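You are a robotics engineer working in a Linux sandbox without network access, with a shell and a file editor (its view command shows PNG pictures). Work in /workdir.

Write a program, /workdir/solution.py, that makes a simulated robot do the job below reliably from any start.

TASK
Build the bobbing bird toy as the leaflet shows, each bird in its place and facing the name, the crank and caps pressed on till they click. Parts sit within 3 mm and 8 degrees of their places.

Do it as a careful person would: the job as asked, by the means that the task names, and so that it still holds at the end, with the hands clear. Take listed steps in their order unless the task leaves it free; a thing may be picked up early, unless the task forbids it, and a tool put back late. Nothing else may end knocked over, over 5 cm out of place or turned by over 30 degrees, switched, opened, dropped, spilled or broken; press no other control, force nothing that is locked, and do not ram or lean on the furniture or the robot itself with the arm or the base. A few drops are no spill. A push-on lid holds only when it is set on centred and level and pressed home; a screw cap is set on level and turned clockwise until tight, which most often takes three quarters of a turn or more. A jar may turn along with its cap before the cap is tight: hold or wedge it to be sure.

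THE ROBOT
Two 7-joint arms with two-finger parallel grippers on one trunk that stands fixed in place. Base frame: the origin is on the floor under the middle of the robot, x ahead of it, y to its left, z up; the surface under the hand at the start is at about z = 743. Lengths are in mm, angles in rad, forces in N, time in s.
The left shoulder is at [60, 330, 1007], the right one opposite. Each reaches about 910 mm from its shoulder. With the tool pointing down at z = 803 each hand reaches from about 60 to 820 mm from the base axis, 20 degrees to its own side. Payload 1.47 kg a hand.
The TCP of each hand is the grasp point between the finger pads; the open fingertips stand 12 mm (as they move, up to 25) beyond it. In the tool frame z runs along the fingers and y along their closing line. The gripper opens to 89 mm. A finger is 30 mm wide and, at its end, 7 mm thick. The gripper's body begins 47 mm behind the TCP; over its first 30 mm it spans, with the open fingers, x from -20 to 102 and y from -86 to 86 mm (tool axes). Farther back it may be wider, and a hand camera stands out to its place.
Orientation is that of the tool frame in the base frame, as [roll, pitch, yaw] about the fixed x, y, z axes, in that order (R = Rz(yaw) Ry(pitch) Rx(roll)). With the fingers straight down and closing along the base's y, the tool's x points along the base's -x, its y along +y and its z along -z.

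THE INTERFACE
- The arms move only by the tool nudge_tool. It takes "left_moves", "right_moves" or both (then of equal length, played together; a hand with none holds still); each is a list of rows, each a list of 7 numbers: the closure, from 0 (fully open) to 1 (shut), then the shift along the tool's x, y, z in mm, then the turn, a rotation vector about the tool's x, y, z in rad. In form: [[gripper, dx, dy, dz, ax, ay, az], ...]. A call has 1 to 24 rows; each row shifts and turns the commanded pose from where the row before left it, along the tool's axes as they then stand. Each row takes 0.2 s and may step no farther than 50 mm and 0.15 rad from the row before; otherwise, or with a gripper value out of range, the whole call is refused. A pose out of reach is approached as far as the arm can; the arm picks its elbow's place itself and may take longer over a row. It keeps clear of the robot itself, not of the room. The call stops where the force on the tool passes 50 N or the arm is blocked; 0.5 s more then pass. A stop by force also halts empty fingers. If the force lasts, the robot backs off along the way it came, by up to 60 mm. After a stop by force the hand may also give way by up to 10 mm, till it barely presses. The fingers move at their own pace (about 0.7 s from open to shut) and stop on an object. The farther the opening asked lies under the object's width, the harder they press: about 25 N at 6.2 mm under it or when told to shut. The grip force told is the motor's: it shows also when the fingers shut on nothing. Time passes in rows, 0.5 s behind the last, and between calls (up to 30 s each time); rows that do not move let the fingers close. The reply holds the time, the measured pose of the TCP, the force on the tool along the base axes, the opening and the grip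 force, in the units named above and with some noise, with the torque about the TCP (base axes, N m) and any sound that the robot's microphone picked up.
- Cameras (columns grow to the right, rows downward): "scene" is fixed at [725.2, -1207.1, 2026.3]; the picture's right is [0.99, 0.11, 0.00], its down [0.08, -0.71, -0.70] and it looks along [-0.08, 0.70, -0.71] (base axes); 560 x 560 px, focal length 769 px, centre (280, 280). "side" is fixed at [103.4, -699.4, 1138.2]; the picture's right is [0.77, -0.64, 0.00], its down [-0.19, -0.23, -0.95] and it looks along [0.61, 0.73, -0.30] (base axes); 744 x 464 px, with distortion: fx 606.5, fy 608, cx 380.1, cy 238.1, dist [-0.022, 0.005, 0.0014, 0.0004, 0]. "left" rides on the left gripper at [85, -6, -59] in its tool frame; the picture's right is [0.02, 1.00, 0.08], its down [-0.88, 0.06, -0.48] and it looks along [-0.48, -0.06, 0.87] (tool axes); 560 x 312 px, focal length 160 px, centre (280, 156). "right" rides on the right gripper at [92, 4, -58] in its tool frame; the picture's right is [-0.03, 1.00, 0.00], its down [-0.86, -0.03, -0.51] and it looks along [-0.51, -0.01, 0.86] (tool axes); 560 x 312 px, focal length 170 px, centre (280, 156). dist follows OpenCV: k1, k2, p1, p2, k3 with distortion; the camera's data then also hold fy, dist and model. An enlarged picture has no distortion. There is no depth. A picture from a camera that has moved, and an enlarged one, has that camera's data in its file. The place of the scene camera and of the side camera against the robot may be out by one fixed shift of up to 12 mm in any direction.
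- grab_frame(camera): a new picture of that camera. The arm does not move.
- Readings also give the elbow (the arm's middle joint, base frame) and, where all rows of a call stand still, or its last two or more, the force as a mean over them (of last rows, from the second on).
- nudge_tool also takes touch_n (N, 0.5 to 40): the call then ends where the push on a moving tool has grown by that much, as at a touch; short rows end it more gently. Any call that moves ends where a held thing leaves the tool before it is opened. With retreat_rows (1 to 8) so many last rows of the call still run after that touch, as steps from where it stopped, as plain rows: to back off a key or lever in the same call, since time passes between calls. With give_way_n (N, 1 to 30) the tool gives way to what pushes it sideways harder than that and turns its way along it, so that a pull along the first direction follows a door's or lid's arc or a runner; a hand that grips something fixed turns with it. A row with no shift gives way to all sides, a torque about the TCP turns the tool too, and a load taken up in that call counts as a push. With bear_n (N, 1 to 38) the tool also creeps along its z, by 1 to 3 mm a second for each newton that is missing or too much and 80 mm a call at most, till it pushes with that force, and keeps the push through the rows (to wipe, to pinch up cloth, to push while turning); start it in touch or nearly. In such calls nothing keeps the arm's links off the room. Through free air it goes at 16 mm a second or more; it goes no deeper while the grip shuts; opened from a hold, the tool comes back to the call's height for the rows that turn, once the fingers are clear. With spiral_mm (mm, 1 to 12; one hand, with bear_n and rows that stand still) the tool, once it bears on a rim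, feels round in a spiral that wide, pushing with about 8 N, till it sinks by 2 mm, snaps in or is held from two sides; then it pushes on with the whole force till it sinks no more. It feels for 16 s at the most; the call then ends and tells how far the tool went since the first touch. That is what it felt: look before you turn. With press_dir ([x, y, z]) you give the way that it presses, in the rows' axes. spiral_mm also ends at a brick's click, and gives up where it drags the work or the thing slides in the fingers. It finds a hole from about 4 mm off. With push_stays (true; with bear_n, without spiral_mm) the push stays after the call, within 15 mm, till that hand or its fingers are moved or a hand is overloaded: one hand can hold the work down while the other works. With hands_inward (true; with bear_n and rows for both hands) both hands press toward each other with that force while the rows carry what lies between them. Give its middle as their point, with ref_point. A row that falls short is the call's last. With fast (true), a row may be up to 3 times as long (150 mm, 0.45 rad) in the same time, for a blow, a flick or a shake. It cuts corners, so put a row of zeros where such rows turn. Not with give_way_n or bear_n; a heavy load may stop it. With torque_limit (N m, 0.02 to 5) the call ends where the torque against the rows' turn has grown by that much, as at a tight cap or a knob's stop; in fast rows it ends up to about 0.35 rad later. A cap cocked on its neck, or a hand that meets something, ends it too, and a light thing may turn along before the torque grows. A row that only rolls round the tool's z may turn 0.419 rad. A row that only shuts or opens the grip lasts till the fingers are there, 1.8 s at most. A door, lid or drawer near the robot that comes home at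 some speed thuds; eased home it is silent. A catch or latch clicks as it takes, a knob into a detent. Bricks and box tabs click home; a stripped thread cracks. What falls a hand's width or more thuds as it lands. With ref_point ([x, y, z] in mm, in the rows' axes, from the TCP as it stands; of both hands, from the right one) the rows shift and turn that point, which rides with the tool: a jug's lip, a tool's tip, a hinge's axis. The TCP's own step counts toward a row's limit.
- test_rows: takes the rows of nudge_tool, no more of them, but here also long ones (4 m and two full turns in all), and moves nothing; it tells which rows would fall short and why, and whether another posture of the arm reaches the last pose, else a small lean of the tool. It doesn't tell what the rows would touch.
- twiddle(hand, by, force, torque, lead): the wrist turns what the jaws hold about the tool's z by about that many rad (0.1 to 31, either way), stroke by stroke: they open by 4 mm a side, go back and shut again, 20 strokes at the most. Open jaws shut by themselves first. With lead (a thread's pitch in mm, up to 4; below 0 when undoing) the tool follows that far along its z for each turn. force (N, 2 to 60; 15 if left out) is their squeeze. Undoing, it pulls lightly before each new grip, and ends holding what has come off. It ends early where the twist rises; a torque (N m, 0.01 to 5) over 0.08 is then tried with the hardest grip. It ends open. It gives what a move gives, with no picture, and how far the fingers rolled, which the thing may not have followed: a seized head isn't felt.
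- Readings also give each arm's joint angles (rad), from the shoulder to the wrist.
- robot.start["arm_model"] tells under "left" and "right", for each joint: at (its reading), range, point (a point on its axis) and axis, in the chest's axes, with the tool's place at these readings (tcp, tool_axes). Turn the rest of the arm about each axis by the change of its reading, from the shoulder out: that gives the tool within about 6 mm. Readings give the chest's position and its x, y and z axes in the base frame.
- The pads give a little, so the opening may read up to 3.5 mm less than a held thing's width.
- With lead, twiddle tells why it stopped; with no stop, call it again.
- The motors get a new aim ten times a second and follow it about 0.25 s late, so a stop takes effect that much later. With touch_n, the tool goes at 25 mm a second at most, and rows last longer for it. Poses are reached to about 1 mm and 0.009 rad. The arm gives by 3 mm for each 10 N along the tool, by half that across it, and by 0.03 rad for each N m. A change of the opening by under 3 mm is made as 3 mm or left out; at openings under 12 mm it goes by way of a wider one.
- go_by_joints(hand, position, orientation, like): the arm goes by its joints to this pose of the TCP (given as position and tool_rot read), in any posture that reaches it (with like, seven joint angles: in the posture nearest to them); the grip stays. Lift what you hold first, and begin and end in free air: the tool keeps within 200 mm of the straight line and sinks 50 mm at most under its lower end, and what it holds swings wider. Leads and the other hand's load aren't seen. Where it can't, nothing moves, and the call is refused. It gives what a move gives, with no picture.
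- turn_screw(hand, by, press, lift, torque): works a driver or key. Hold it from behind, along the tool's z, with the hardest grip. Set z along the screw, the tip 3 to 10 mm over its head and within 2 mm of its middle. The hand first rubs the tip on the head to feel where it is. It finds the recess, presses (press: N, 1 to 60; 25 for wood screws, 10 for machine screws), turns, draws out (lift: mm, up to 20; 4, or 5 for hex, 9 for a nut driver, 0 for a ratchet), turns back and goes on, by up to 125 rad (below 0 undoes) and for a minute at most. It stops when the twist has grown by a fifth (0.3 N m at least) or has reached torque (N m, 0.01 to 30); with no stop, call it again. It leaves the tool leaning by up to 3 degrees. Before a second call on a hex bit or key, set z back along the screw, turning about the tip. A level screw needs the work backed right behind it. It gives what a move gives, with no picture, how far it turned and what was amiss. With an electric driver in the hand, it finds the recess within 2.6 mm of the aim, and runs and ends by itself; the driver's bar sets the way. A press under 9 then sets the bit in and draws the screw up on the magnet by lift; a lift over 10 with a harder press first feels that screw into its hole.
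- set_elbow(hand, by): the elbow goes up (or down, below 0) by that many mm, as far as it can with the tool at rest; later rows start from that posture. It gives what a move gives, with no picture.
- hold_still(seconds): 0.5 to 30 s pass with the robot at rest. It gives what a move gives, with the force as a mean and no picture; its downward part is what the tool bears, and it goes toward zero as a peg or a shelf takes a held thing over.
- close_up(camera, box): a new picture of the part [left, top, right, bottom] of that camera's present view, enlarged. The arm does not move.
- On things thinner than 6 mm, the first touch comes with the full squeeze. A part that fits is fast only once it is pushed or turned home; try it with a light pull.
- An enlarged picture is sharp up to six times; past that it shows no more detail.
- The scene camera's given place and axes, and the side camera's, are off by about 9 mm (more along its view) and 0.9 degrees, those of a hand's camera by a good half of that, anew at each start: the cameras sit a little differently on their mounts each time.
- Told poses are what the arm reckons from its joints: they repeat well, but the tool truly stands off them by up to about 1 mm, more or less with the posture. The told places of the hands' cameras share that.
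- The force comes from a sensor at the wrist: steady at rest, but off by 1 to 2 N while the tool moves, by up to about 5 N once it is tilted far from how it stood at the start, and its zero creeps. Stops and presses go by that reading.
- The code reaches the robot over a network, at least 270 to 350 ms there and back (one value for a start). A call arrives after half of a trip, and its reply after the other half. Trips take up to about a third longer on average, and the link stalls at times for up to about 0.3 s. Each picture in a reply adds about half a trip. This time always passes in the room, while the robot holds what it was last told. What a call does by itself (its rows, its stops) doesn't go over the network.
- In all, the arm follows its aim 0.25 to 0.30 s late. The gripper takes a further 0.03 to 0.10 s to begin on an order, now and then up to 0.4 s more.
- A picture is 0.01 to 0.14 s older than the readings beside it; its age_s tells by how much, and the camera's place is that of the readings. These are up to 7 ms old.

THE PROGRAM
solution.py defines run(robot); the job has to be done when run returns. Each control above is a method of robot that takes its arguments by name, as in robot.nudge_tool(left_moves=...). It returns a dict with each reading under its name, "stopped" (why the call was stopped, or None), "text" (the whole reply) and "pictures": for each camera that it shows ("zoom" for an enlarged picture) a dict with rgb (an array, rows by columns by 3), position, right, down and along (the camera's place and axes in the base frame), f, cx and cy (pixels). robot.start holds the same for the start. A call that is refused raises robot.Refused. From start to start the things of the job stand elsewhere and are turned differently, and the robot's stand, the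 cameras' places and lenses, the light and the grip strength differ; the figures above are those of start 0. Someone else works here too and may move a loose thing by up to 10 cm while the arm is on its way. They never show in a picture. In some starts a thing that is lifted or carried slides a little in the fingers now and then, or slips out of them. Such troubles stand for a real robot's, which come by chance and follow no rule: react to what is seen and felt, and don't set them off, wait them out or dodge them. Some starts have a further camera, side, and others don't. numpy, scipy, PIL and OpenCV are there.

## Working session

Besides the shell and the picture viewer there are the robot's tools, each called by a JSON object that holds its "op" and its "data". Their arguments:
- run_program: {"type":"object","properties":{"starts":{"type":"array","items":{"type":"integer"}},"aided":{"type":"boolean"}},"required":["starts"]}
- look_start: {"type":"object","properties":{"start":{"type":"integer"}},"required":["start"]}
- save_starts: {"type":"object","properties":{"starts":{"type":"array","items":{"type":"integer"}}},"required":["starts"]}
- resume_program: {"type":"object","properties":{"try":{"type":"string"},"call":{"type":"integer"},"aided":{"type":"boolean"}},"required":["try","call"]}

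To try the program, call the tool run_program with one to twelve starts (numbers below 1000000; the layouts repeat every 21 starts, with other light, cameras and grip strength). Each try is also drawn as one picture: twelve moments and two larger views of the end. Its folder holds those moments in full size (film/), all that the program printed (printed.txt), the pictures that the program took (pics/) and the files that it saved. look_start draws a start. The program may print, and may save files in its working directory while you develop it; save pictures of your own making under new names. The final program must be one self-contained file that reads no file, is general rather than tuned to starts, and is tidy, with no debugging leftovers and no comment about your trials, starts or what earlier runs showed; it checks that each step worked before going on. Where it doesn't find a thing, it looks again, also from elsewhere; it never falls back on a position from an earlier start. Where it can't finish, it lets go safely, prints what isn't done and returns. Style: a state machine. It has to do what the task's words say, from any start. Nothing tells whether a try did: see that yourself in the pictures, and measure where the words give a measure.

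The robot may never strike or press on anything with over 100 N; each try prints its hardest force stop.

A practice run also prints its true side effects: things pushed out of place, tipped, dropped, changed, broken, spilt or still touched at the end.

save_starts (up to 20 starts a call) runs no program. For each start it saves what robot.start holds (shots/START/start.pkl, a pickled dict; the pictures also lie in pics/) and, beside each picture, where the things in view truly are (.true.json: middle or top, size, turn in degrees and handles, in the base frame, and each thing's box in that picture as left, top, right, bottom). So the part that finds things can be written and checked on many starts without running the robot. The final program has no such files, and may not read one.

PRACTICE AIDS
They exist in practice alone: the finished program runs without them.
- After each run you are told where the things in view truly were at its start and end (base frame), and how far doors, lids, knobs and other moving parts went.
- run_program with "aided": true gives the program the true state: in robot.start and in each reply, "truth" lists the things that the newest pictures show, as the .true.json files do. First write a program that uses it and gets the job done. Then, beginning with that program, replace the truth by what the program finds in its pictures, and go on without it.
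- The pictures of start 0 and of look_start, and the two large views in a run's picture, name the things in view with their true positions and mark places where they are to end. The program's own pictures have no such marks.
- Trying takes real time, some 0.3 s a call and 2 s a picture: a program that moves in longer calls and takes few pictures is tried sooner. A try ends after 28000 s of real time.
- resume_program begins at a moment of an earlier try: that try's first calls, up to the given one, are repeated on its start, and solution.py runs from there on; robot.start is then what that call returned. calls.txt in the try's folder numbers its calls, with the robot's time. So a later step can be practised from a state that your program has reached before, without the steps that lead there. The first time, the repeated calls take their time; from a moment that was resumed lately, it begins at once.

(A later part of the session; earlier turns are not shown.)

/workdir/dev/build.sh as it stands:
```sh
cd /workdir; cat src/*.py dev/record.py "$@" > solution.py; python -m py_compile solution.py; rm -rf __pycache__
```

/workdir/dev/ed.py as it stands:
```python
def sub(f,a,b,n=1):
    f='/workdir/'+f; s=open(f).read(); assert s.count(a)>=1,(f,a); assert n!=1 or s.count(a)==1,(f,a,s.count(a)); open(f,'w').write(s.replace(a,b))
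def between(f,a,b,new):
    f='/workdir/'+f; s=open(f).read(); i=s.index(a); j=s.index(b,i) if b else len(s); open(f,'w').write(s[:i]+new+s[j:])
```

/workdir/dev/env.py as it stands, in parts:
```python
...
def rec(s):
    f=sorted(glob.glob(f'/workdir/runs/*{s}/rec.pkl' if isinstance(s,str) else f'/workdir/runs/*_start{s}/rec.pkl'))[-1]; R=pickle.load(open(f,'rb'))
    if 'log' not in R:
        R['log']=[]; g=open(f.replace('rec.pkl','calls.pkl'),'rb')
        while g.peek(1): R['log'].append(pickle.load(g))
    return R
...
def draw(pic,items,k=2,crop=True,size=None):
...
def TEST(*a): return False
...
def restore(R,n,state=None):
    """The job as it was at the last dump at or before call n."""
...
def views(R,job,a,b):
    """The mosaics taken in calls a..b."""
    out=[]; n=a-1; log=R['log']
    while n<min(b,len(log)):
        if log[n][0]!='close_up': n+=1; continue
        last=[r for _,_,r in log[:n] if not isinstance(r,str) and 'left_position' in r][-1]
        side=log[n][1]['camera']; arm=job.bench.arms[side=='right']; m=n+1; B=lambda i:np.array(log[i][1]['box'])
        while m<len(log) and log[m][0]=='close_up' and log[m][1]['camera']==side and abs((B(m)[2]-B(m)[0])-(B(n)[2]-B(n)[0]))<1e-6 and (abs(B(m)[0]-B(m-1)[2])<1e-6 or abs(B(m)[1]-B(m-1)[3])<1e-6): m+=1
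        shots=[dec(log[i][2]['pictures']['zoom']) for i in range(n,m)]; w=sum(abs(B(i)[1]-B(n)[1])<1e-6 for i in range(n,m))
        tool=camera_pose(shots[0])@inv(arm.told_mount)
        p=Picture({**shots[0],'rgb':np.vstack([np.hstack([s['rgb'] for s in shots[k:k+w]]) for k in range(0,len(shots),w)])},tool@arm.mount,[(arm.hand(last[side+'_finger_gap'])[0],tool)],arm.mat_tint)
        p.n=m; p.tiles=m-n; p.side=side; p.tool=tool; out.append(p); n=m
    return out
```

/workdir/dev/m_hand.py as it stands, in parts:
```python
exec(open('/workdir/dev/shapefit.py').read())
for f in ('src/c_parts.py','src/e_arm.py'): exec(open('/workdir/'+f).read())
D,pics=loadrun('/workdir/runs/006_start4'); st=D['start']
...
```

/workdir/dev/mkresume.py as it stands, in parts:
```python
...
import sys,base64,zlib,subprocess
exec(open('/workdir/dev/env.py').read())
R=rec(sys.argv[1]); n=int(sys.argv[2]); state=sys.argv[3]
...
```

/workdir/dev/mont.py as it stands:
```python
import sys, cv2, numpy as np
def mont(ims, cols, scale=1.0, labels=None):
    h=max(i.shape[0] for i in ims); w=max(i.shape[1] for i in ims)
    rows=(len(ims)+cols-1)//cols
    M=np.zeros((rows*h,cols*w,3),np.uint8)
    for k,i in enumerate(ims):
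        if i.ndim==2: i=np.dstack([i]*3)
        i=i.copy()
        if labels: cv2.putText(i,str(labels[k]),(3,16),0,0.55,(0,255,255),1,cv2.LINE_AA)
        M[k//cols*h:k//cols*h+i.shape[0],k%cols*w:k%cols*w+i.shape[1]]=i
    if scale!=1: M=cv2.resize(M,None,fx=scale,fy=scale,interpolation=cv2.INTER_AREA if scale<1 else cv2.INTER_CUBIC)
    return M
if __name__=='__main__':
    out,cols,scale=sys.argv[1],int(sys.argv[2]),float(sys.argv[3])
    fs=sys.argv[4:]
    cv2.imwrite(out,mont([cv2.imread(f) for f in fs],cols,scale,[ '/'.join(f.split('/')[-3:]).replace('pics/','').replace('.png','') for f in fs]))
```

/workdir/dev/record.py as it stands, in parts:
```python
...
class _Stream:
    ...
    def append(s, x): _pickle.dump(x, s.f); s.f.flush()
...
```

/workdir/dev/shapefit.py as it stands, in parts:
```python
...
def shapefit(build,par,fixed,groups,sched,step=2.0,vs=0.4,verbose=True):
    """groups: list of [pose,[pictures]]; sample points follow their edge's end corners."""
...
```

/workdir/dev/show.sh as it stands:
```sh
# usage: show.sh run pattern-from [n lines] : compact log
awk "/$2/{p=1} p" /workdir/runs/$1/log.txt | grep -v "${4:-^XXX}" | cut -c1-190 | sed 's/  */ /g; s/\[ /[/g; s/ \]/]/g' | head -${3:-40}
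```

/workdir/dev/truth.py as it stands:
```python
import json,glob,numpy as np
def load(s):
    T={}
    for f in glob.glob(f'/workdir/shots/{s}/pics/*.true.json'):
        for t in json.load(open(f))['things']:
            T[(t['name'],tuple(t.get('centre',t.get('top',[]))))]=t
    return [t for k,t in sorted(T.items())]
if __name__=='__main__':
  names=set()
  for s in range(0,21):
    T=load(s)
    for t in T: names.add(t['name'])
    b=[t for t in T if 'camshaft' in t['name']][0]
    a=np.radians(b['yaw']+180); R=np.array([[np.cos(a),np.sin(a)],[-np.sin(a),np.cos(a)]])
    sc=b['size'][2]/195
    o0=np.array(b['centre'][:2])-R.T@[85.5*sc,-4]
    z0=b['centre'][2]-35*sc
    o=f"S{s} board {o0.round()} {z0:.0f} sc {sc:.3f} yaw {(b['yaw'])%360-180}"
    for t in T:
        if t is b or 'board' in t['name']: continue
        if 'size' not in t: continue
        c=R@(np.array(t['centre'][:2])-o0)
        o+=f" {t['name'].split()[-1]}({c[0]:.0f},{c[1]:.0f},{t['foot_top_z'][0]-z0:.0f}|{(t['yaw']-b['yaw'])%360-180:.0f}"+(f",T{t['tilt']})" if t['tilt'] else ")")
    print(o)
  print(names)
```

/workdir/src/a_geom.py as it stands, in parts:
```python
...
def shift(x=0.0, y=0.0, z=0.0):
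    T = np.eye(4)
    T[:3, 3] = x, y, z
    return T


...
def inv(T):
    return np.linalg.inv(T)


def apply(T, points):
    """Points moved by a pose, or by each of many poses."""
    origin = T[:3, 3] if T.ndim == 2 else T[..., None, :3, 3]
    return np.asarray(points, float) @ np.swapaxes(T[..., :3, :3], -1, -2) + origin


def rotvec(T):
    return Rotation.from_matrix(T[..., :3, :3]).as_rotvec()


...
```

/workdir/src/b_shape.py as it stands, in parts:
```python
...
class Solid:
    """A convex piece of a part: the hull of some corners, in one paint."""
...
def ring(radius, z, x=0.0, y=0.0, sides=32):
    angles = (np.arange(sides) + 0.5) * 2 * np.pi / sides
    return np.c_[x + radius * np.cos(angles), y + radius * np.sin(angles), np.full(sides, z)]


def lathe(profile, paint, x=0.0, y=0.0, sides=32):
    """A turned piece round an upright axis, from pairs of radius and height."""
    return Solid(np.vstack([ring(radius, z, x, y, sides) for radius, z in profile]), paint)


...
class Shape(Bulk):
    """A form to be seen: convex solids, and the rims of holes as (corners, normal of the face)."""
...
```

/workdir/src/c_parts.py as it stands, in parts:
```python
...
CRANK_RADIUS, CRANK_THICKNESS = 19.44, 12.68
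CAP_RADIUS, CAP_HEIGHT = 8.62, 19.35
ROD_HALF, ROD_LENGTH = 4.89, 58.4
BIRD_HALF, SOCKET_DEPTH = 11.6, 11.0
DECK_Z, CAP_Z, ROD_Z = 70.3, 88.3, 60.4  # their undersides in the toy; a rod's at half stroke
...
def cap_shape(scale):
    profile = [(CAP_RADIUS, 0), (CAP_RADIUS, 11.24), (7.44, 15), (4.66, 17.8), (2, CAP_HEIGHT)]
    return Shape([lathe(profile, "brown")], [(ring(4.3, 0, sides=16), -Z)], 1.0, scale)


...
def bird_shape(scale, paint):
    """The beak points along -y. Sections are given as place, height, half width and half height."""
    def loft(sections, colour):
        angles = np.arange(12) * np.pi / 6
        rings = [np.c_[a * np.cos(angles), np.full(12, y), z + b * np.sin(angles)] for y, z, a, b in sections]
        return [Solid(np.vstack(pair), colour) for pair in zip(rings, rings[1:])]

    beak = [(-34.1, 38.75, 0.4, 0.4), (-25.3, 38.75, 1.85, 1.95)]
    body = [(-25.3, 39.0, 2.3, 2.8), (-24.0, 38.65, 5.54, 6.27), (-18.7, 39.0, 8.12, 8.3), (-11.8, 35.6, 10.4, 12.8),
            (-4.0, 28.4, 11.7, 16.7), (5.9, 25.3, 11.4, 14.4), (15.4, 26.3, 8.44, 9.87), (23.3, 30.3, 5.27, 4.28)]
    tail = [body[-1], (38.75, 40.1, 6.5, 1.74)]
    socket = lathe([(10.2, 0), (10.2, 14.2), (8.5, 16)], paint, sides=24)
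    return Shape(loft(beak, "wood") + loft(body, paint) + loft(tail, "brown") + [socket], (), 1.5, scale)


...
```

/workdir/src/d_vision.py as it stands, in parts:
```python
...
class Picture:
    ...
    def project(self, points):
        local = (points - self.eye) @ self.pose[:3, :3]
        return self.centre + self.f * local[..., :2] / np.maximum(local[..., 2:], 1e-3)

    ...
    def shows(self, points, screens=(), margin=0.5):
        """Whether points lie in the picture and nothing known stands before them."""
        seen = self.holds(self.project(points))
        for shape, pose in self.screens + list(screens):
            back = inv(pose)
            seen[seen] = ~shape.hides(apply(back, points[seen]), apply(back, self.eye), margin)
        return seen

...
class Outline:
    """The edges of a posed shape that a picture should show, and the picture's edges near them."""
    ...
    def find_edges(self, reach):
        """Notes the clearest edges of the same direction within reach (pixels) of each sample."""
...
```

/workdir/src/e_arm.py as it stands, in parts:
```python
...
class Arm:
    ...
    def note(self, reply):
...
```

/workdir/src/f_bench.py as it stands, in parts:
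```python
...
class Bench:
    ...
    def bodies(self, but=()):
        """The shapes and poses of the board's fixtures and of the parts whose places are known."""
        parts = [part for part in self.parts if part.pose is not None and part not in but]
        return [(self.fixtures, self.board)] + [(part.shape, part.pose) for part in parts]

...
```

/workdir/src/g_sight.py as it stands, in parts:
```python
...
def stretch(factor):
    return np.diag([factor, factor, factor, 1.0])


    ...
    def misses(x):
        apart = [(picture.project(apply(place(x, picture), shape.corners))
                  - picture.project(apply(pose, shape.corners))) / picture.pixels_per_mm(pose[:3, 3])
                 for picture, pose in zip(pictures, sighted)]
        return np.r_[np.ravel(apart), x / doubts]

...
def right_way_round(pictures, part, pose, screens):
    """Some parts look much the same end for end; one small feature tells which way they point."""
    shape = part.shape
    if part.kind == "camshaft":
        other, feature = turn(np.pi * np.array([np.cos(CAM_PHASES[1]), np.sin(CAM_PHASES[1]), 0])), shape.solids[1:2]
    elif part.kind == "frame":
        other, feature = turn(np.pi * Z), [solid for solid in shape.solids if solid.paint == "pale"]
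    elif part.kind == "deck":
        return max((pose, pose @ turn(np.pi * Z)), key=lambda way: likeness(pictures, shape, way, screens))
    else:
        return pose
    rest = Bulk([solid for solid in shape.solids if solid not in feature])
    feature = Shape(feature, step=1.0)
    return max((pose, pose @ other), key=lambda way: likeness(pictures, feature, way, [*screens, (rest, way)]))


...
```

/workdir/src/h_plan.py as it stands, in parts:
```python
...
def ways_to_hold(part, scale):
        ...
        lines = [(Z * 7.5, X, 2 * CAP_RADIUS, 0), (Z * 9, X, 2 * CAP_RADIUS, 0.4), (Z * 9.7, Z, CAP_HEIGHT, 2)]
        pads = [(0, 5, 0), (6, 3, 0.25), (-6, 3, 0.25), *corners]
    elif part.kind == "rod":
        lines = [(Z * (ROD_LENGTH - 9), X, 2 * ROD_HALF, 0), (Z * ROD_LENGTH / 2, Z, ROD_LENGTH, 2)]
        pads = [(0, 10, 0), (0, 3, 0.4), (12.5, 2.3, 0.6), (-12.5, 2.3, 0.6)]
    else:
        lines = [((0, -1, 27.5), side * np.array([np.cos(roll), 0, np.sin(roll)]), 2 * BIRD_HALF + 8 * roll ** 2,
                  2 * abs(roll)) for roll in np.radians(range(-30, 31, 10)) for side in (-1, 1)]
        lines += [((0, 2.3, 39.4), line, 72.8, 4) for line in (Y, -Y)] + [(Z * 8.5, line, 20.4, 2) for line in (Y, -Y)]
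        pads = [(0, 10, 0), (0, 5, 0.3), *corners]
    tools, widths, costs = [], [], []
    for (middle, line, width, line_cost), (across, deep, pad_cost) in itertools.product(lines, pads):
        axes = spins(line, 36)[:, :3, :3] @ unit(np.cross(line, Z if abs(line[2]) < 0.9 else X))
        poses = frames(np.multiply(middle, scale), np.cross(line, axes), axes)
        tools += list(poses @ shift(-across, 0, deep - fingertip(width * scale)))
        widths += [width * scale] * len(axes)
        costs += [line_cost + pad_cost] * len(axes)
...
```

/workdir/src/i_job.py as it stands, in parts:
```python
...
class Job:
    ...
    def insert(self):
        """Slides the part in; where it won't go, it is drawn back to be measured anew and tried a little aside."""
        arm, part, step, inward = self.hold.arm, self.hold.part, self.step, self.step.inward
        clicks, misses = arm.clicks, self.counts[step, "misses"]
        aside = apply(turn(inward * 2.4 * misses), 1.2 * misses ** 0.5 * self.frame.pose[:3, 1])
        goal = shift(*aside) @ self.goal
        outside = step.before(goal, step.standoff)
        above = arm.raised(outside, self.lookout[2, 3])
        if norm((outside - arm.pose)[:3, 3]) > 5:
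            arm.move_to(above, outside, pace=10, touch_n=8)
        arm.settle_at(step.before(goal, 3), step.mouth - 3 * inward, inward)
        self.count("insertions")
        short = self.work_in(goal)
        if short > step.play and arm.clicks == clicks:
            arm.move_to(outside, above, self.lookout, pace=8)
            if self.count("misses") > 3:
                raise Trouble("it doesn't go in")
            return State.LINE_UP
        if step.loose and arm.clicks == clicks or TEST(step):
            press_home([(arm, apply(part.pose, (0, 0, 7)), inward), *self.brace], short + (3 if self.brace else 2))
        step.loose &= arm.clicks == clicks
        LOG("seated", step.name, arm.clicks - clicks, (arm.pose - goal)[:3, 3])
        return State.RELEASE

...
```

View /tmp/x/m.jpg

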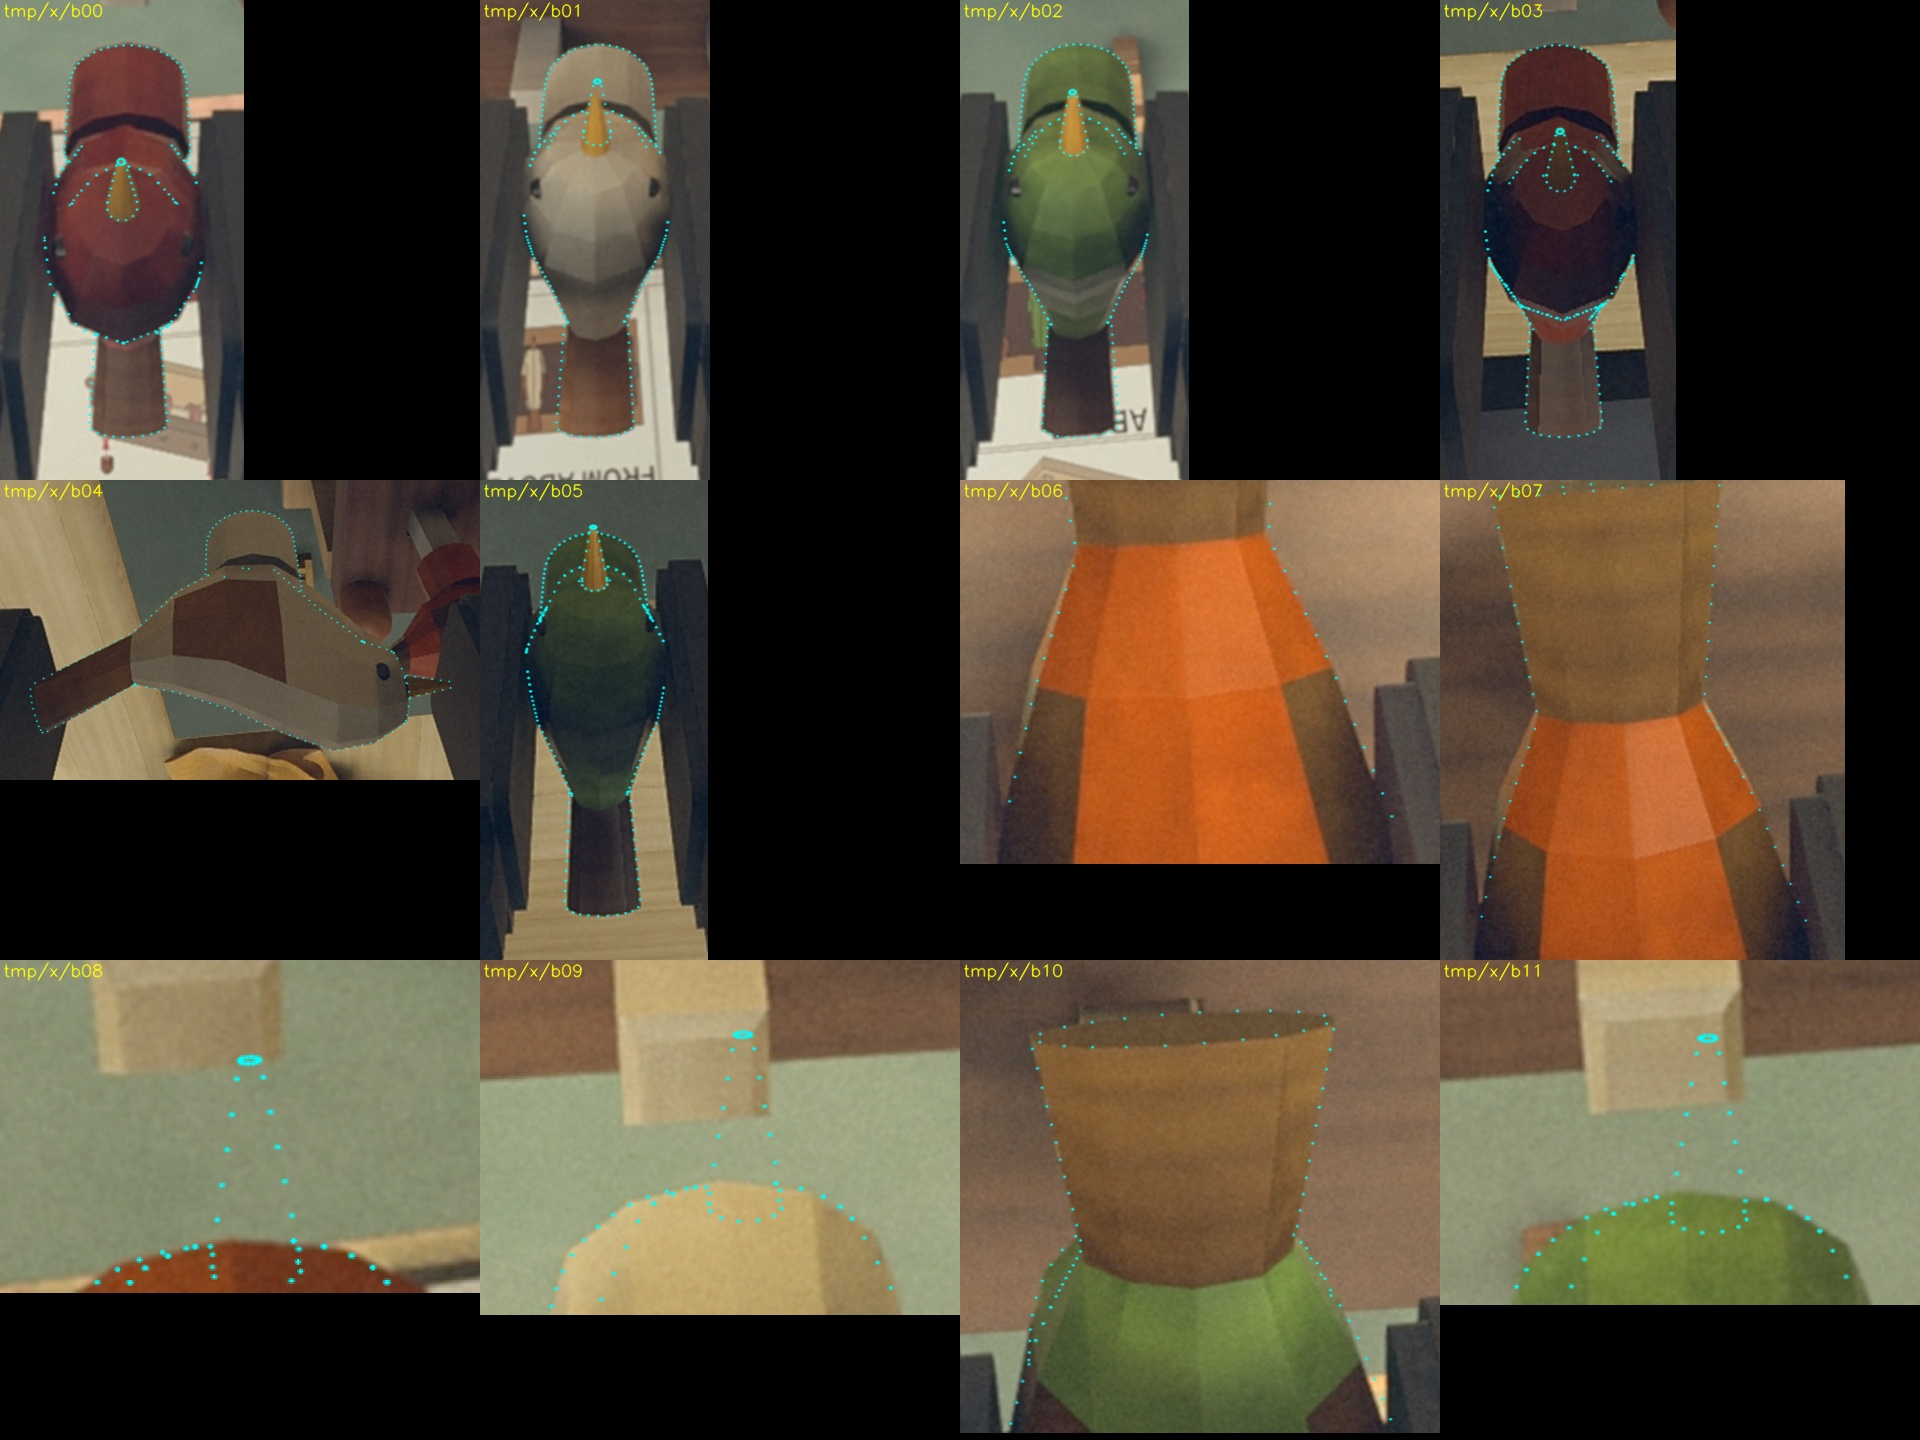

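```bash
cd /workdir && cat dev/shapefit.py; sed -n 1,45p dev/m_bird.py | cut -c1-220; sh dev/show.sh 012_start0 'hold white bird' 24 'settle|=='; grep -n "39.4\|2 \* BIRD_HALF" runs/012_start0/solution.py
```

```text
import sys,pickle,time
sys.path.insert(0,'/workdir/dev')
from mont import mont
for f in ('src/a_geom.py','src/b_shape.py','src/d_vision.py'): exec(open('/workdir/'+f).read())
np.set_printoptions(suppress=True,precision=2,linewidth=200)
def draw(pic,items,k=2,crop=True,size=None):
    im=cv2.resize((np.clip(pic.rgb[:,:,::-1]**0.8,0,1)*255).astype(np.uint8),None,fx=k,fy=k,interpolation=cv2.INTER_CUBIC); allp=[]
    for shape,pose in items:
        o=Outline(pic,shape,pose); P=(o.pixels+.5)*k-.5; allp.append(P)
        for p in P: cv2.circle(im,(int(p[0]*16),int(p[1]*16)),12,(255,255,0),-1,cv2.LINE_AA,4)
    P=np.vstack(allp)
    if crop and len(P):
        a=np.maximum(P.min(0)-25,0).astype(int); b=(P.max(0)+25).astype(int); im=im[a[1]:b[1],a[0]:b[0]]
    if size:
        f=min(size[0]/im.shape[1],size[1]/im.shape[0]); im=cv2.resize(im,None,fx=f,fy=f,interpolation=cv2.INTER_AREA)
    return im
def mot(v,c): return shift(*v[:3])@turn(np.array(v[3:])/100,c)
def shapefit(build,par,fixed,groups,sched,step=2.0,vs=0.4,verbose=True):
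    """groups: list of [pose,[pictures]]; sample points follow their edge's end corners."""
    names=[k for k in par if k not in fixed]; par=dict(par)
    for g in groups:
        for p in g[1]:
            if not hasattr(p,'off'): p.off=np.zeros(3)
    nv=sum(len(g[1]) for g in groups); n=len(names)+6*len(groups)+3*nv
    for reach in sched:
        so,ri=build(**par); shape=Shape(so,ri,step)
        def allc(so,ri): return np.vstack([s.corners for s in so]+[l for l,_ in ri])
        C=allc(so,ri); dC=np.array([(allc(*build(**{**par,k:par[k]+.01}))-C)/.01 for k in names]).reshape(len(names),len(C),3)
        E=[];o=0
        for s in so:
            t=s.hull.simplices; E+=[np.sort(t[:,c],1)+o for c in ([0,1],[1,2],[0,2])]; o+=len(s.corners)
        for l,_ in ri: E.append(np.c_[np.arange(len(l)),np.roll(np.arange(len(l)),1)]+o); o+=len(l)
        E=np.unique(np.vstack(E),axis=0); L=norm(C[E[:,1]]-C[E[:,0]]); cnt=np.maximum(np.round(L/step),1).astype(int)
        ei=np.repeat(np.arange(len(E)),cnt); tt=np.concatenate([(np.arange(c)+.5)/c for c in cnt])
        j=cKDTree(C[E[ei,0]]*(1-tt[:,None])+C[E[ei,1]]*tt[:,None]).query(shape.points)[1]; ei=ei[j]; tt=tt[j][:,None]
        dP=dC[:,E[ei,0]]*(1-tt)+dC[:,E[ei,1]]*tt
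        obs=[];v=0;prior=np.r_[np.full(len(names),2.0),np.full(6*len(groups),.05),np.full(3*nv,1/vs**2)]; x0=np.zeros(n)
        for gi,(pose,pics) in enumerate(groups):
            for p in pics:
                P=shift(*p.off)@pose; s=p.pixels_per_mm(apply(P,shape.centre)); o=Outline(p,shape,P).find_edges(max(reach*s,2))
                J=np.zeros((len(o.index),n))
                for k in range(len(names)): J[:,k]=dot(p.project(apply(P,o.points+.01*dP[k,o.index]))-o.pixels,o.across)/.01
                for k in range(6): J[:,len(names)+6*gi+k]=o.moved_by(P@mot(np.eye(6)[k]*.01,shape.centre))/.01
                b=len(names)+6*len(groups)+3*v; v+=1; x0[b:b+3]=-p.off
                for k in range(3): J[:,b+k]=o.moved_by(shift(*np.eye(3)[k]*.01)@P)/.01
                obs.append((o,J,max(reach*s/2,.8),p,b))
        x=np.zeros(n)
        for it in range(6):
            H=np.diag(prior); g=prior*x0; tot=[]
            for o,J,sp,p,b in obs:
                r,w=o.misses(J@x,sp); tot.append((w*o.weights).sum()/max(o.weights.sum(),1)); w=w*o.weights/sp**2
                H=H+J.T@(J*w[:,None]); g=g+J.T@(w*(r+J@x))
            x=np.linalg.solve(H,g)
        for k,nm in enumerate(names): par[nm]+=x[k]
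        for gi,gr in enumerate(groups): gr[0]=gr[0]@mot(x[len(names)+6*gi:][:6],shape.centre)
        for o,J,sp,p,b in obs: p.off=p.off+x[b:b+3]
    sd=np.sqrt(np.diag(np.linalg.inv(H)))
    if verbose:
        print(', '.join(f'{k}={par[k]:.2f}'+('(?)' if sd[i]>.15 else '') for i,k in enumerate(names)))
        print('support',np.array(tot))
        for g in groups: print('pose',g[0][:3,3],np.degrees(Rotation.from_matrix(g[0][:3,:3]).as_euler('xyz')))
    return par,Shape(*build(**par),step)
def loadrun(run):
    D=pickle.load(open(run+'/ba.pkl','rb'))
    def pics(tag):
        out=[]
        for x in D['data']:
            if x['tag']==tag and not x['wide']:
                p=Picture(x['pic'],x.get('cam',camera_pose(x['pic']))); p.x=x; out.append(p)
        return out
    return D,pics
def show(groups,shape,out,cols=3,sel=None,size=(640,420),k=2):
    ims=[draw(p,[(shape,shift(*getattr(p,'off',(0,0,0)))@g[0])],k,size=size) for g in groups for p in g[1]]
    if sel: ims=[ims[i] for i in sel]
    cv2.imwrite(out,mont(ims,cols))
exec(open('/workdir/dev/shapefit.py').read())
D,pics=loadrun('/workdir/runs/006_start4')
ims=[]
def add(G,shape,sel):
    a=[(p,g[0]) for g in G for p in g[1]]
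    for i in sel: ims.append(draw(a[i][0],[(shape,shift(*a[i][0].off)@a[i][1])],size=(480,330)))
def sec(y,z,a,b):
    t=np.arange(12)*np.pi/6; return np.c_[a*np.cos(t),np.full(12,y),z+b*np.sin(t)]
S=[(-36,39,.4,.4),(-27,39,2,2),(-27,39,3,3),(-24.5,39.5,6,7),(-20,39.5,7.7,9),(-15,36,9,12.5),(-6,28.5,11.3,14),(4,25,11,12),(13,26,8,8.5),(21,30,5,4),(38,39,7,1)]
par={f'{n}{i}':v for i,s in enumerate(S) for n,v in zip('yzab',s)}
par.update(r=10.6,h=13,rr=9,hh=17)
def bird(**p):
    R=[sec(*[p[f'{n}{i}'] for n in 'yzab']) for i in range(len(S))]
    return [Solid(np.r_[R[i],R[i+1]],'x') for i in range(len(S)-1) if i!=1]+[lathe([(p['r'],0),(p['r'],p['h'])],'x',sides=12),lathe([(p['rr'],p['h']),(p['rr']-1,p['hh'])],'x',sides=12)],[]
G=[[shift(571.5,-333.5,747.1)@turn(Z*np.radians(58))@shift(0,-2,0),pics('bird')]]
for i in range(len(S)): par[f'y{i}']+=2
par,shape=shapefit(bird,par,['a0','b0','hh','a2','b2','a1','b1','b10']+[f'y{i}' for i in range(1,10)],G,[2,1.5,1,.7],step=1,verbose=False)
par,shape=shapefit(bird,par,['a0','b0','hh'],G,[1,.7,.5,.4],step=1); add(G,shape,[0,1,2,3,4,6,7,8])
# fixtures
def holder(L,W,H): return [box((-W,W),(-L,L),(0,H),'w')],[]
G=[[shift(676.7,171.4,747.1),pics('rod')]]
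par,shape=shapefit(holder,dict(L=68,W=13,H=13),[],G,[4,3,2,1,.7])
def board(L,W,H): return [box((-W,W),(-L,L),(-H,0),'w')],[(np.array([[-W+3,-L+3,0],[W-3,-L+3,0],[W-3,L-3,0],[-W+3,L-3,0]]),Z)]
def mat(L,W): return [box((-W,W),(-L,L),(-.2,0),'w')],[]
G=[[shift(604,-70,747.1),[Picture(x['pic'],x['cam']) for x in D['data'] if x['tag'] in('frame','rod','deck','bird','cap')]]]
par,shape=shapefit(mat,dict(L=351,W=155),[],G,[4,3,2,1,.7],step=6)
def cradle(py,t,W,H,sw,sb):
    return [b for s in(-1,1) for b in(box((-W,W),(s*py-t,s*py+t),(0,sb),'w'),box((sw,W),(s*py-t,s*py+t),(0,H),'w'),box((-sw,-W),(s*py-t,s*py+t),(0,H),'w'))],[]
G=[[shift(692.2,-69.5,747.1),pics('shaft')+pics('frame')]]
par,shape=shapefit(cradle,dict(py=83,t=5,W=16,H=25,sw=6.5,sb=17),['sb'],G,[3,2,1,.7],step=1); add(G,shape,[0])
def tray(W,t,H): return [box((-W,W),(-t,t),(0,H),'w')],[]
G=[[shift(534.3,-273.3,747.1),pics('crank')]]
par,shape=shapefit(tray,dict(W=19,t=10,H=5),[],G,[3,2,1,.7],step=1); add(G,shape,[1,3,6])
cv2.imwrite('/workdir/v/a.png',mont(ims,4))
# fingers
P=pics('fingers')[:4]; st=D['start']
tool=shift(*st['right_position']); tool[:3,:3]=Rotation.from_euler('xyz',st['right_tool_rot']).as_matrix()
mount=inv(tool)@camera_pose(st['pictures']['right'])@inv(camera_pose(P[0].x['pic']))@P[0].pose; print(mount)
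out=[]
for p in P:
    p.pose=mount; g=p.x['gap']/2; print(g)
    for o,a,b in (((15,g-25,-20),Y,Z),((-25,g,-20),X,Z)):
        u,v=np.meshgrid(np.arange(0,50,1/8),np.arange(0,50,1/8)); im=(sample(p.rgb,p.project(o+u[...,None]*a+v[...,None]*b))[:,:,::-1]**.5*255).astype(np.uint8).copy()
        im[0::80]=(255,255,0); im[:,40::80]=(255,255,0); out.append(im)
cv2.imwrite('/workdir/v/b.png',mont(out,4))
[637] hold white bird 2.78 right [-0.76 -0.65 0.01 -0.01 -0.01 -1. 729.41 -224.94 801.36] False
[637] == APPROACH
 [638] 1150s nudge r [659.9, -172.1, 980.3] F[0.0, -0.5, -0.2] gap 81.1 
 [639] 1152s go_by r [730.3, -224.7, 871.9] F[0.5, -0.8, -0.4] gap 81.1 
[640] refit white bird 0.94 [-0.03 -0.26 0.] [0. -0. 0.15]
[640] == GRASP
 [641] 1156s nudge r [729.4, -225.3, 801.9] F[0.1, -0.4, 0.3] gap 81.1 {'touch_n': 5} 
[641] grasp [-0.09 -0.06 0.54]
 [642] 1158s nudge r [729.2, -225.3, 802.1] F[0.0, -0.5, 0.3] gap 71.6 
 [643] 1161s nudge r [729.4, -225.0, 872.6] F[0.0, -0.5, 0.5] gap 71.6 
[644] in hand white bird 0.82 0.32 [0.81 0.14 0.54] [0.86 -0.12 -0.09]
[644] == CARRY
[644] vantage [-60. 0. 0.]
 [645] 1164s nudge r [724.0, -225.8, 973.0] F[0.7, -0.6, 0.3] gap 71.6 
 [646] 1167s go_by r [589.4, -123.0, 972.8] F[0.1, -0.6, 0.1] gap 71.6 
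 [647] 1170s nudge r [589.4, -123.1, 937.8] F[0.3, -0.6, 0.2] gap 71.6 {'touch_n': 10} 
[647] == LINE_UP
[648] in hand white bird 0.82 0.32 [-0.21 0.06 0.2] [0.15 0.15 0.24]
[649] refit frame 0.86 [-0.09 0.62 -0.42] [0.2 -0.09 -0.04]
[650] refit rod 0.98 [-0.06 -0.41 0.22] [1.35 1.82 -0.21]
[650] host [0.3 -1.24 0.25]
[650] == INSERT
 [651] 1175s nudge r [649.6, -124.7, 937.7] F[0.0, -0.7, 0.0] gap 71.6 {'touch_n': 8} 
 [652] 1176s nudge r [649.3, -124.7, 920.0] F[0.3, -0.4, 0.4] gap 71.6 
1382:        lines = [((0, -1, 27.5), side * np.array([np.cos(roll), 0, np.sin(roll)]), 2 * BIRD_HALF + 8 * roll ** 2,
1384:        lines += [((0, 2.3, 39.4), line, 72.8, 2.5) for line in (Y, -Y)]
```

```bash
cd /workdir && cat > /tmp/x/birdfit2.py <<'E'
exec(open('/workdir/dev/env.py').read())
from scipy.spatial import cKDTree
src=open('/workdir/dev/shapefit.py').read(); exec(src[src.index('def mot'):src.index('def loadrun')])
def crop(p,shape,pose):
    px=p.project(apply(pose,shape.corners)); a=np.maximum(px.min(0)-25,0).astype(int); b=np.minimum(px.max(0)+25,p.size).astype(int)
    q=copy.copy(p); q.rgb=p.rgb[a[1]:b[1],a[0]:b[0]].copy(); q.lab=p.lab[a[1]:b[1],a[0]:b[0]].copy(); q.centre=p.centre-a; q.size=np.array(q.rgb.shape[1::-1]); q.screens=list(p.screens); return q
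if not os.path.exists('/tmp/x/G.pkl'):
  G=[]
  for run in ('012_start26','012_start0','011_start28','011_start31','010_start4'):
    R=rec(run); keys=list(R['keep'])
    for i,k in enumerate(keys):
        K=R['keep'][k]
        if k[1]=='INSPECT':
            job=restore(R,k[0],'INSPECT'); V=views(R,job,k[0]+1,k[0]+60)[:3]
            for s in job.steps[-3:]:
                P=[]
                for v in V:
                    if v.shows(apply(s.part.pose,s.part.shape.corners)).mean()>.6:
                        q=crop(v,s.part.shape,s.part.pose); q.screens+=job.bench.bodies([s.part])[1:]; P.append(q)
                G.append([s.part.pose@stretch(job.bench.scale),P,s.part.paint])
        if k[1]!='GRASP' or K['parts'][K['hold'][1]][0]!='bird': continue
        job=restore(R,k[0],'GRASP'); _,part,arm,tool,w,_=job.hold
        arm.note(R['log'][k[0]+1][2]); n=k[0]
        while R['log'][n-1][0]=='close_up': n-=1
        a=views(R,job,n+1,k[0])[0]; b=views(R,job,k[0]+1,k[0]+5)[0]
        T=arm.pose@inv(b.tool); b.pose=T@b.pose; b.screens=[(s,T@p) for s,p in b.screens]
        G.append([part.pose@stretch(job.bench.scale),[crop(a,part.shape,part.pose),crop(b,part.shape,part.pose)],part.paint])
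    del R
  pickle.dump(G,open('/tmp/x/G.pkl','wb'))
S=[(-34.1, 38.75, 0.4, 0.4), (-25.3, 38.75, 1.85, 1.95),(-25.3, 39.0, 2.3, 2.8), (-24.0, 38.65, 5.54, 6.27), (-18.7, 39.0, 8.12, 8.3), (-11.8, 35.6, 10.4, 12.8),
   (-4.0, 28.4, 11.7, 16.7), (5.9, 25.3, 11.4, 14.4), (15.4, 26.3, 8.44, 9.87), (23.3, 30.3, 5.27, 4.28),(38.75, 40.1, 6.5, 1.74)]
for sides in map(int,sys.argv[1:]):
    G=pickle.load(open('/tmp/x/G.pkl','rb')); G=[g[:2] for g in G if g[1]]
    def sec(y,z,a,b):
        t=np.arange(sides)*2*np.pi/sides; return np.c_[a*np.sin(t),np.full(sides,y),z+b*np.cos(t)]
    par={f'{n}{i}':v for i,s in enumerate(S) for n,v in zip('yzab',s)}; par.update(r=10.2,h=14.2)
    def bird(**p):
        R=[sec(*[p[f'{n}{i}'] for n in 'yzab']) for i in range(len(S))]
        return [Solid(np.r_[R[i],R[i+1]],'x') for i in range(len(S)-1) if i!=1]+[lathe([(p['r'],0),(p['r'],p['h'])],'x',sides=24)],[]
    P0=[g[0] for g in G]
    par,shape=shapefit(bird,par,['a0','b0','a2','b2'],G,[1.5,1,.7,.5,.4],step=1.5,verbose=False)
    par,shape=shapefit(bird,par,['a0','b0','a2','b2'],G,[.4],step=1.5,verbose=False)
    sup=[]
    for g in G:
        for p in g[1]:
            P=shift(*p.off)@g[0]; o=Outline(p,shape,P).find_edges(3); r,w=o.misses(np.zeros(len(o.index)),1.0); sup.append((w*o.weights).sum()/o.weights.sum())
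    print(sides,np.mean(sup),[tuple(round(float(par[f'{n}{i}']),2) for n in 'yzab') for i in range(len(S))],par['r'],par['h'])
    D=np.array([np.r_[(inv(a)@g[0])[:3,3],57.3*rotvec(inv(a)@g[0])] for a,g in zip(P0,G) if a[2,3]<790]); print(np.median(D,0),D.std(0))
ims=[draw(p,[(shape,shift(*p.off)@g[0])],3,size=(480,400)) for g in G[:9] for p in g[1]]
cv2.imwrite('/tmp/x/m.jpg',mont(ims[:20],5))
E
rm -f /tmp/x/G.pkl; time python /tmp/x/birdfit2.py 12 8 10
```

```text
12 0.4566527497084594 [(-34.06, 39.0, 0.4, 0.4), (-25.32, 39.01, 1.94, 2.03), (-25.13, 38.74, 2.3, 2.8), (-23.86, 38.77, 5.54, 6.2), (-18.42, 38.6, 8.84, 8.93), (-11.87, 33.44, 10.47, 15.31), (-6.94, 29.9, 11.67, 16.77), (5.48, 26.44, 11.69, 13.26), (16.19, 26.53, 8.31, 9.49), (23.42, 30.47, 5.11, 5.01), (39.08, 39.98, 6.35, 1.67)] 10.12786259275837 14.293232779233897
[-0.    0.17 -0.45  0.29 -0.1  -0.13] [0.21 0.81 0.57 0.68 0.25 0.21]
8 0.4182120264483795 [(-33.76, 39.48, 0.4, 0.4), (-24.99, 39.33, 1.95, 1.97), (-24.81, 39.14, 2.3, 2.8), (-23.56, 38.91, 5.85, 6.21), (-18.42, 40.23, 8.43, 6.78), (-11.16, 37.73, 10.15, 10.79), (-4.66, 28.57, 11.64, 17.93), (7.47, 25.84, 11.57, 12.85), (16.23, 26.51, 8.76, 8.63), (23.83, 30.44, 5.14, 4.45), (39.53, 39.44, 6.32, 1.39)] 10.118116975221525 14.35032907628491
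[ 0.04 -0.03  0.13  0.89 -0.12 -0.1 ] [0.24 0.85 0.68 0.99 0.14 0.17]
10 0.5327731351320586 [(-34.15, 38.93, 0.4, 0.4), (-25.42, 38.98, 1.96, 2.0), (-25.24, 38.64, 2.3, 2.8), (-23.91, 38.74, 5.6, 6.4), (-18.38, 37.85, 8.69, 10.02), (-11.82, 33.29, 10.73, 15.62), (-4.11, 28.36, 11.94, 17.37), (5.98, 26.38, 11.51, 12.68), (15.35, 26.14, 8.75, 10.1), (23.37, 30.33, 5.28, 4.33), (38.96, 40.01, 6.58, 1.74)] 10.132770236876514 14.238895025981073
[ 0.14  0.07 -0.32  0.11 -0.24 -0.12] [0.25 0.53 0.43 0.42 0.4  0.21]
real	0m29.424s
user	0m41.103s
sys	0m0.260s
```

View /tmp/x/m.jpg

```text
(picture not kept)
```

```bash
cd /workdir && python - <<'E'
s=open('/tmp/x/birdfit2.py').read()
i=s.index('S=[(-34.1'); j=s.index('for sides')
s=s[:i]+'S=[(-34.15, 38.93, 0.4, 0.4), (-25.42, 38.98, 1.96, 2.0), (-25.24, 38.64, 2.3, 2.8), (-23.91, 38.74, 5.6, 6.4), (-18.38, 37.85, 8.69, 10.02), (-11.82, 34.3, 10.73, 14.6), (-4.11, 28.9, 11.94, 16.8), (5.98, 25.6, 11.51, 13.6), (15.35, 26.14, 8.75, 10.1), (23.37, 30.33, 5.28, 4.33), (38.96, 40.01, 6.58, 1.74)]\n'+s[j:]
s=s.replace("['a0','b0','a2','b2']","['a0','b0']")
open('/tmp/x/birdfit2.py','w').write(s)
E
python /tmp/x/birdfit2.py 10
```

```text
10 0.5329040679081002 [(-34.16, 38.93, 0.4, 0.4), (-25.43, 38.97, 1.96, 1.99), (-25.37, 39.02, 1.93, 1.66), (-23.95, 38.75, 5.59, 6.38), (-18.43, 37.87, 8.67, 10.0), (-11.9, 33.36, 10.71, 15.59), (-4.26, 28.43, 11.93, 17.38), (6.01, 26.36, 11.49, 12.79), (15.42, 26.19, 8.71, 10.06), (23.35, 30.37, 5.28, 4.34), (38.93, 40.05, 6.58, 1.74)] 10.127633477434278 14.252710531030132
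[ 0.13  0.07 -0.31  0.09 -0.27 -0.12] [0.25 0.57 0.41 0.42 0.32 0.21]
```

```bash
cd /workdir && python - <<'E'
exec(open('/workdir/dev/ed.py').read())
between('src/c_parts.py','''        angles = np.arange(12) * np.pi / 6''','''    return Shape(loft(beak''','''        angles = np.arange(10) * np.pi / 5
        rings = [np.c_[a * np.sin(angles), np.full(10, y), z + b * np.cos(angles)] for y, z, a, b in sections]
        return [Solid(np.vstack(pair), colour) for pair in zip(rings, rings[1:])]

    body = [(-25.4, 38.97, 1.96, 2.0), (-23.95, 38.75, 5.6, 6.4), (-18.4, 37.87, 8.67, 10.0), (-11.9, 33.36, 10.7, 15.6),
            (-4.2, 28.4, 11.93, 17.38), (6.0, 26.36, 11.5, 12.8), (15.4, 26.2, 8.7, 10.06), (23.35, 30.37, 5.28, 4.34)]
    beak, tail = [(-34.16, 38.93, 0.4, 0.4), body[0]], [body[-1], (38.93, 40.05, 6.58, 1.74)]
    socket = lathe([(10.13, 0), (10.13, 14.25)], paint, sides=24)
''')
sub('src/c_parts.py','BIRD_HALF, SOCKET_DEPTH = 11.6, 11.0','BIRD_HALF, SOCKET_DEPTH = 11.35, 11.0')
sub('src/c_parts.py','CAP_RADIUS, CAP_HEIGHT = 8.62, 19.35','CAP_RADIUS, CAP_HEIGHT = 8.62, 19.35')
sub('src/h_plan.py','[((0, 2.3, 39.4), line, 72.8, 4) for line in (Y, -Y)] + [(Z * 8.5, line, 20.4, 2)','[((0, 2.4, 39.4), line, 73.1, 4) for line in (Y, -Y)] + [(Z * 8.5, line, 20.3, 2)')
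s=open('/tmp/x/birdfit2.py').read()
s=s.replace("!='bird'","!='cap'").replace("job.steps[-3:]","job.steps[3:5]").replace('G.pkl','Gc.pkl')
i=s.index('    def sec('); j=s.index('    P0=')
s=s[:i]+'''    par=dict(r0=8.62,z0=0,r1=8.62,z1=11.24,r2=7.44,z2=15,r3=4.66,z3=17.8,r4=2,z4=19.35)
    def bird(**p): return [lathe([(p[f'r{i}'],p[f'z{i}']) for i in range(5)],'x')],[]
'''+s[j:]
s=s.replace("['a0','b0']","['z0']").replace("[tuple(round(float(par[f'{n}{i}']),2) for n in 'yzab') for i in range(len(S))],par['r'],par['h']","{k:round(float(v),2) for k,v in par.items()}").replace('step=1.5','step=1.0').replace('size=(480,400)','size=(300,300)')
open('/tmp/x/capfit.py','w').write(s)
E
python /tmp/x/capfit.py 1
```

```text
1 nan {'r0': 8.7, 'z0': 0.0, 'r1': 8.66, 'z1': 11.6, 'r2': 7.34, 'z2': 15.33, 'r3': 4.54, 'z3': 17.59, 'r4': 2.92, 'z4': 18.82}
[ 0.03  0.17  0.36  0.14 -0.09  0.67] [0.55 0.27 0.47 0.75 0.34 1.29]/tmp/x/capfit.py:41: RuntimeWarning: invalid value encountered in scalar divide
  P=shift(*p.off)@g[0]; o=Outline(p,shape,P).find_edges(3); r,w=o.misses(np.zeros(len(o.index)),1.0); sup.append((w*o.weights).sum()/o.weights.sum())
```

View /tmp/x/m.jpg

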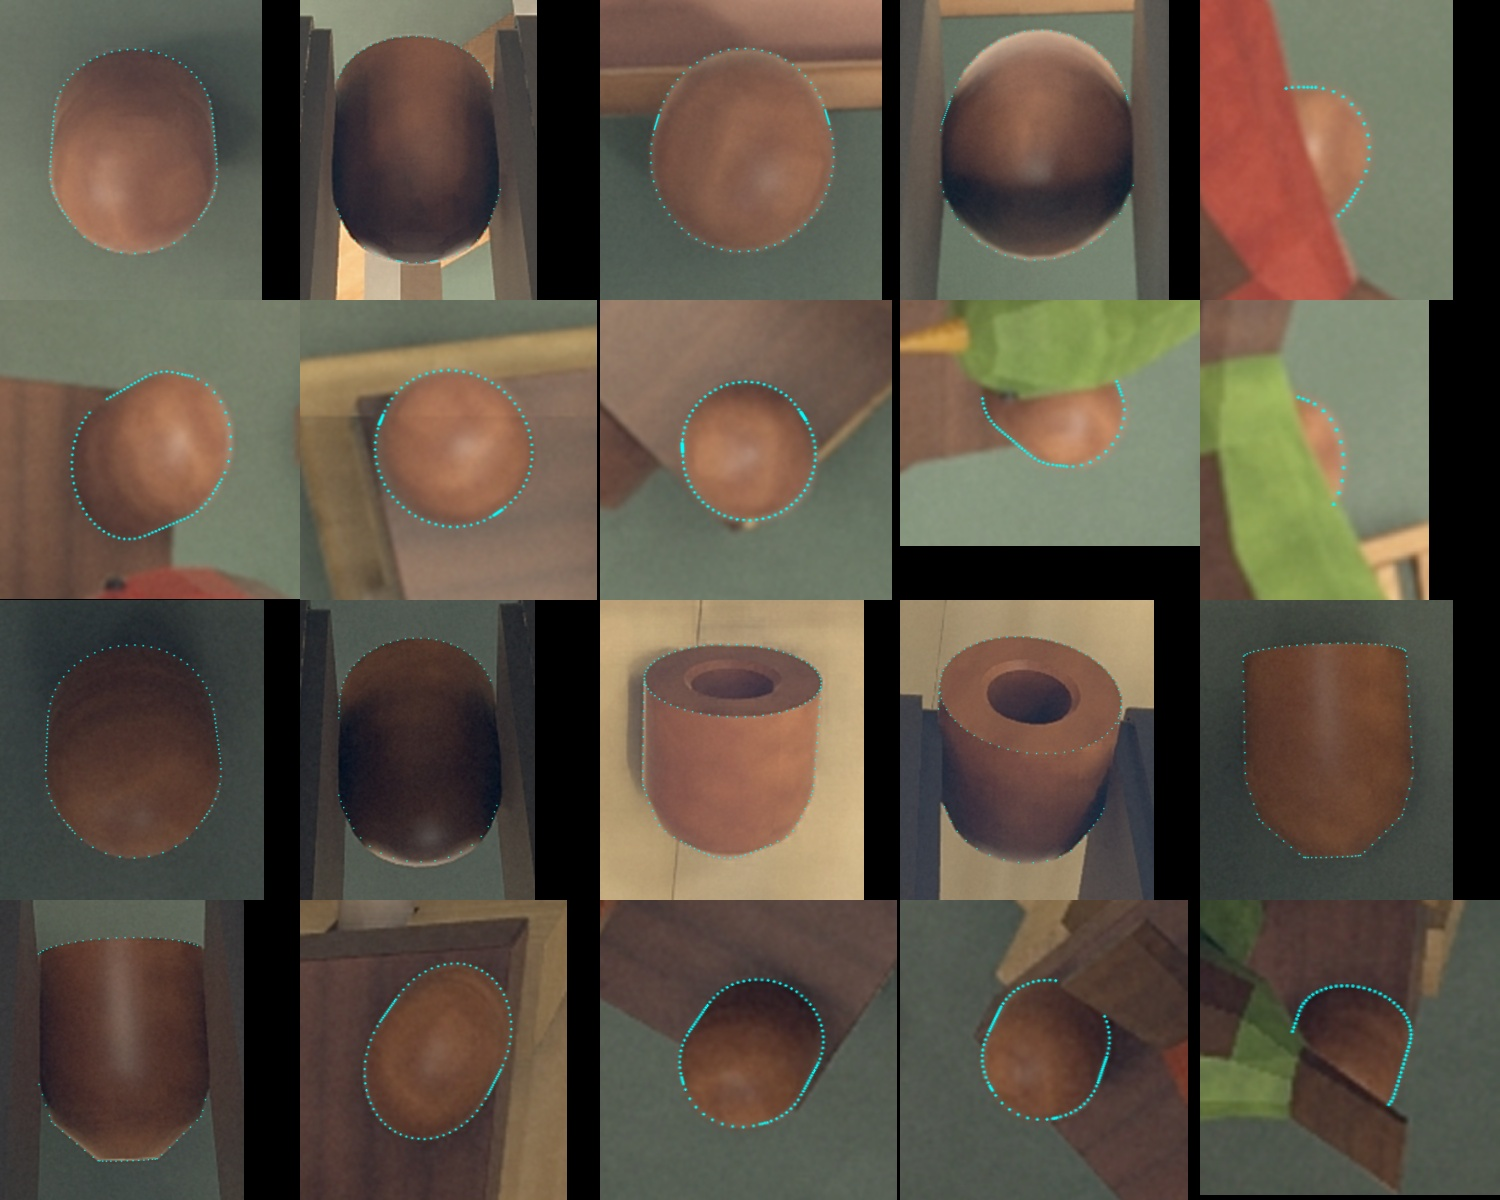

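```bash
cd /workdir && python - <<'E'
exec(open('/workdir/dev/ed.py').read())
sub('src/c_parts.py','CAP_RADIUS, CAP_HEIGHT = 8.62, 19.35','CAP_RADIUS, CAP_HEIGHT = 8.74, 19.3')
sub('src/c_parts.py','(CAP_RADIUS, 11.24), (7.44, 15), (4.66, 17.8), (2, CAP_HEIGHT)]','(CAP_RADIUS, 11.65), (7.4, 15.5), (3, CAP_HEIGHT)]')
sub('src/c_parts.py','[lathe(profile, "brown")], [(ring(4.3, 0, sides=16), -Z)]','[lathe(profile, "brown")], [(ring(4.2, 0, sides=16), -Z)]')
sub('src/i_job.py',' or TEST(step)','')
E
rm -rf runs/008_* runs/009_* runs/010_start14 runs/010_start2* runs/011_start0 runs/011_start1* runs/011_start2[36] runs/013_*; sh dev/build.sh; df -h /workdir | tail -1
```

```text
/dev/vda        252G  2.9G   79G   4% /
```

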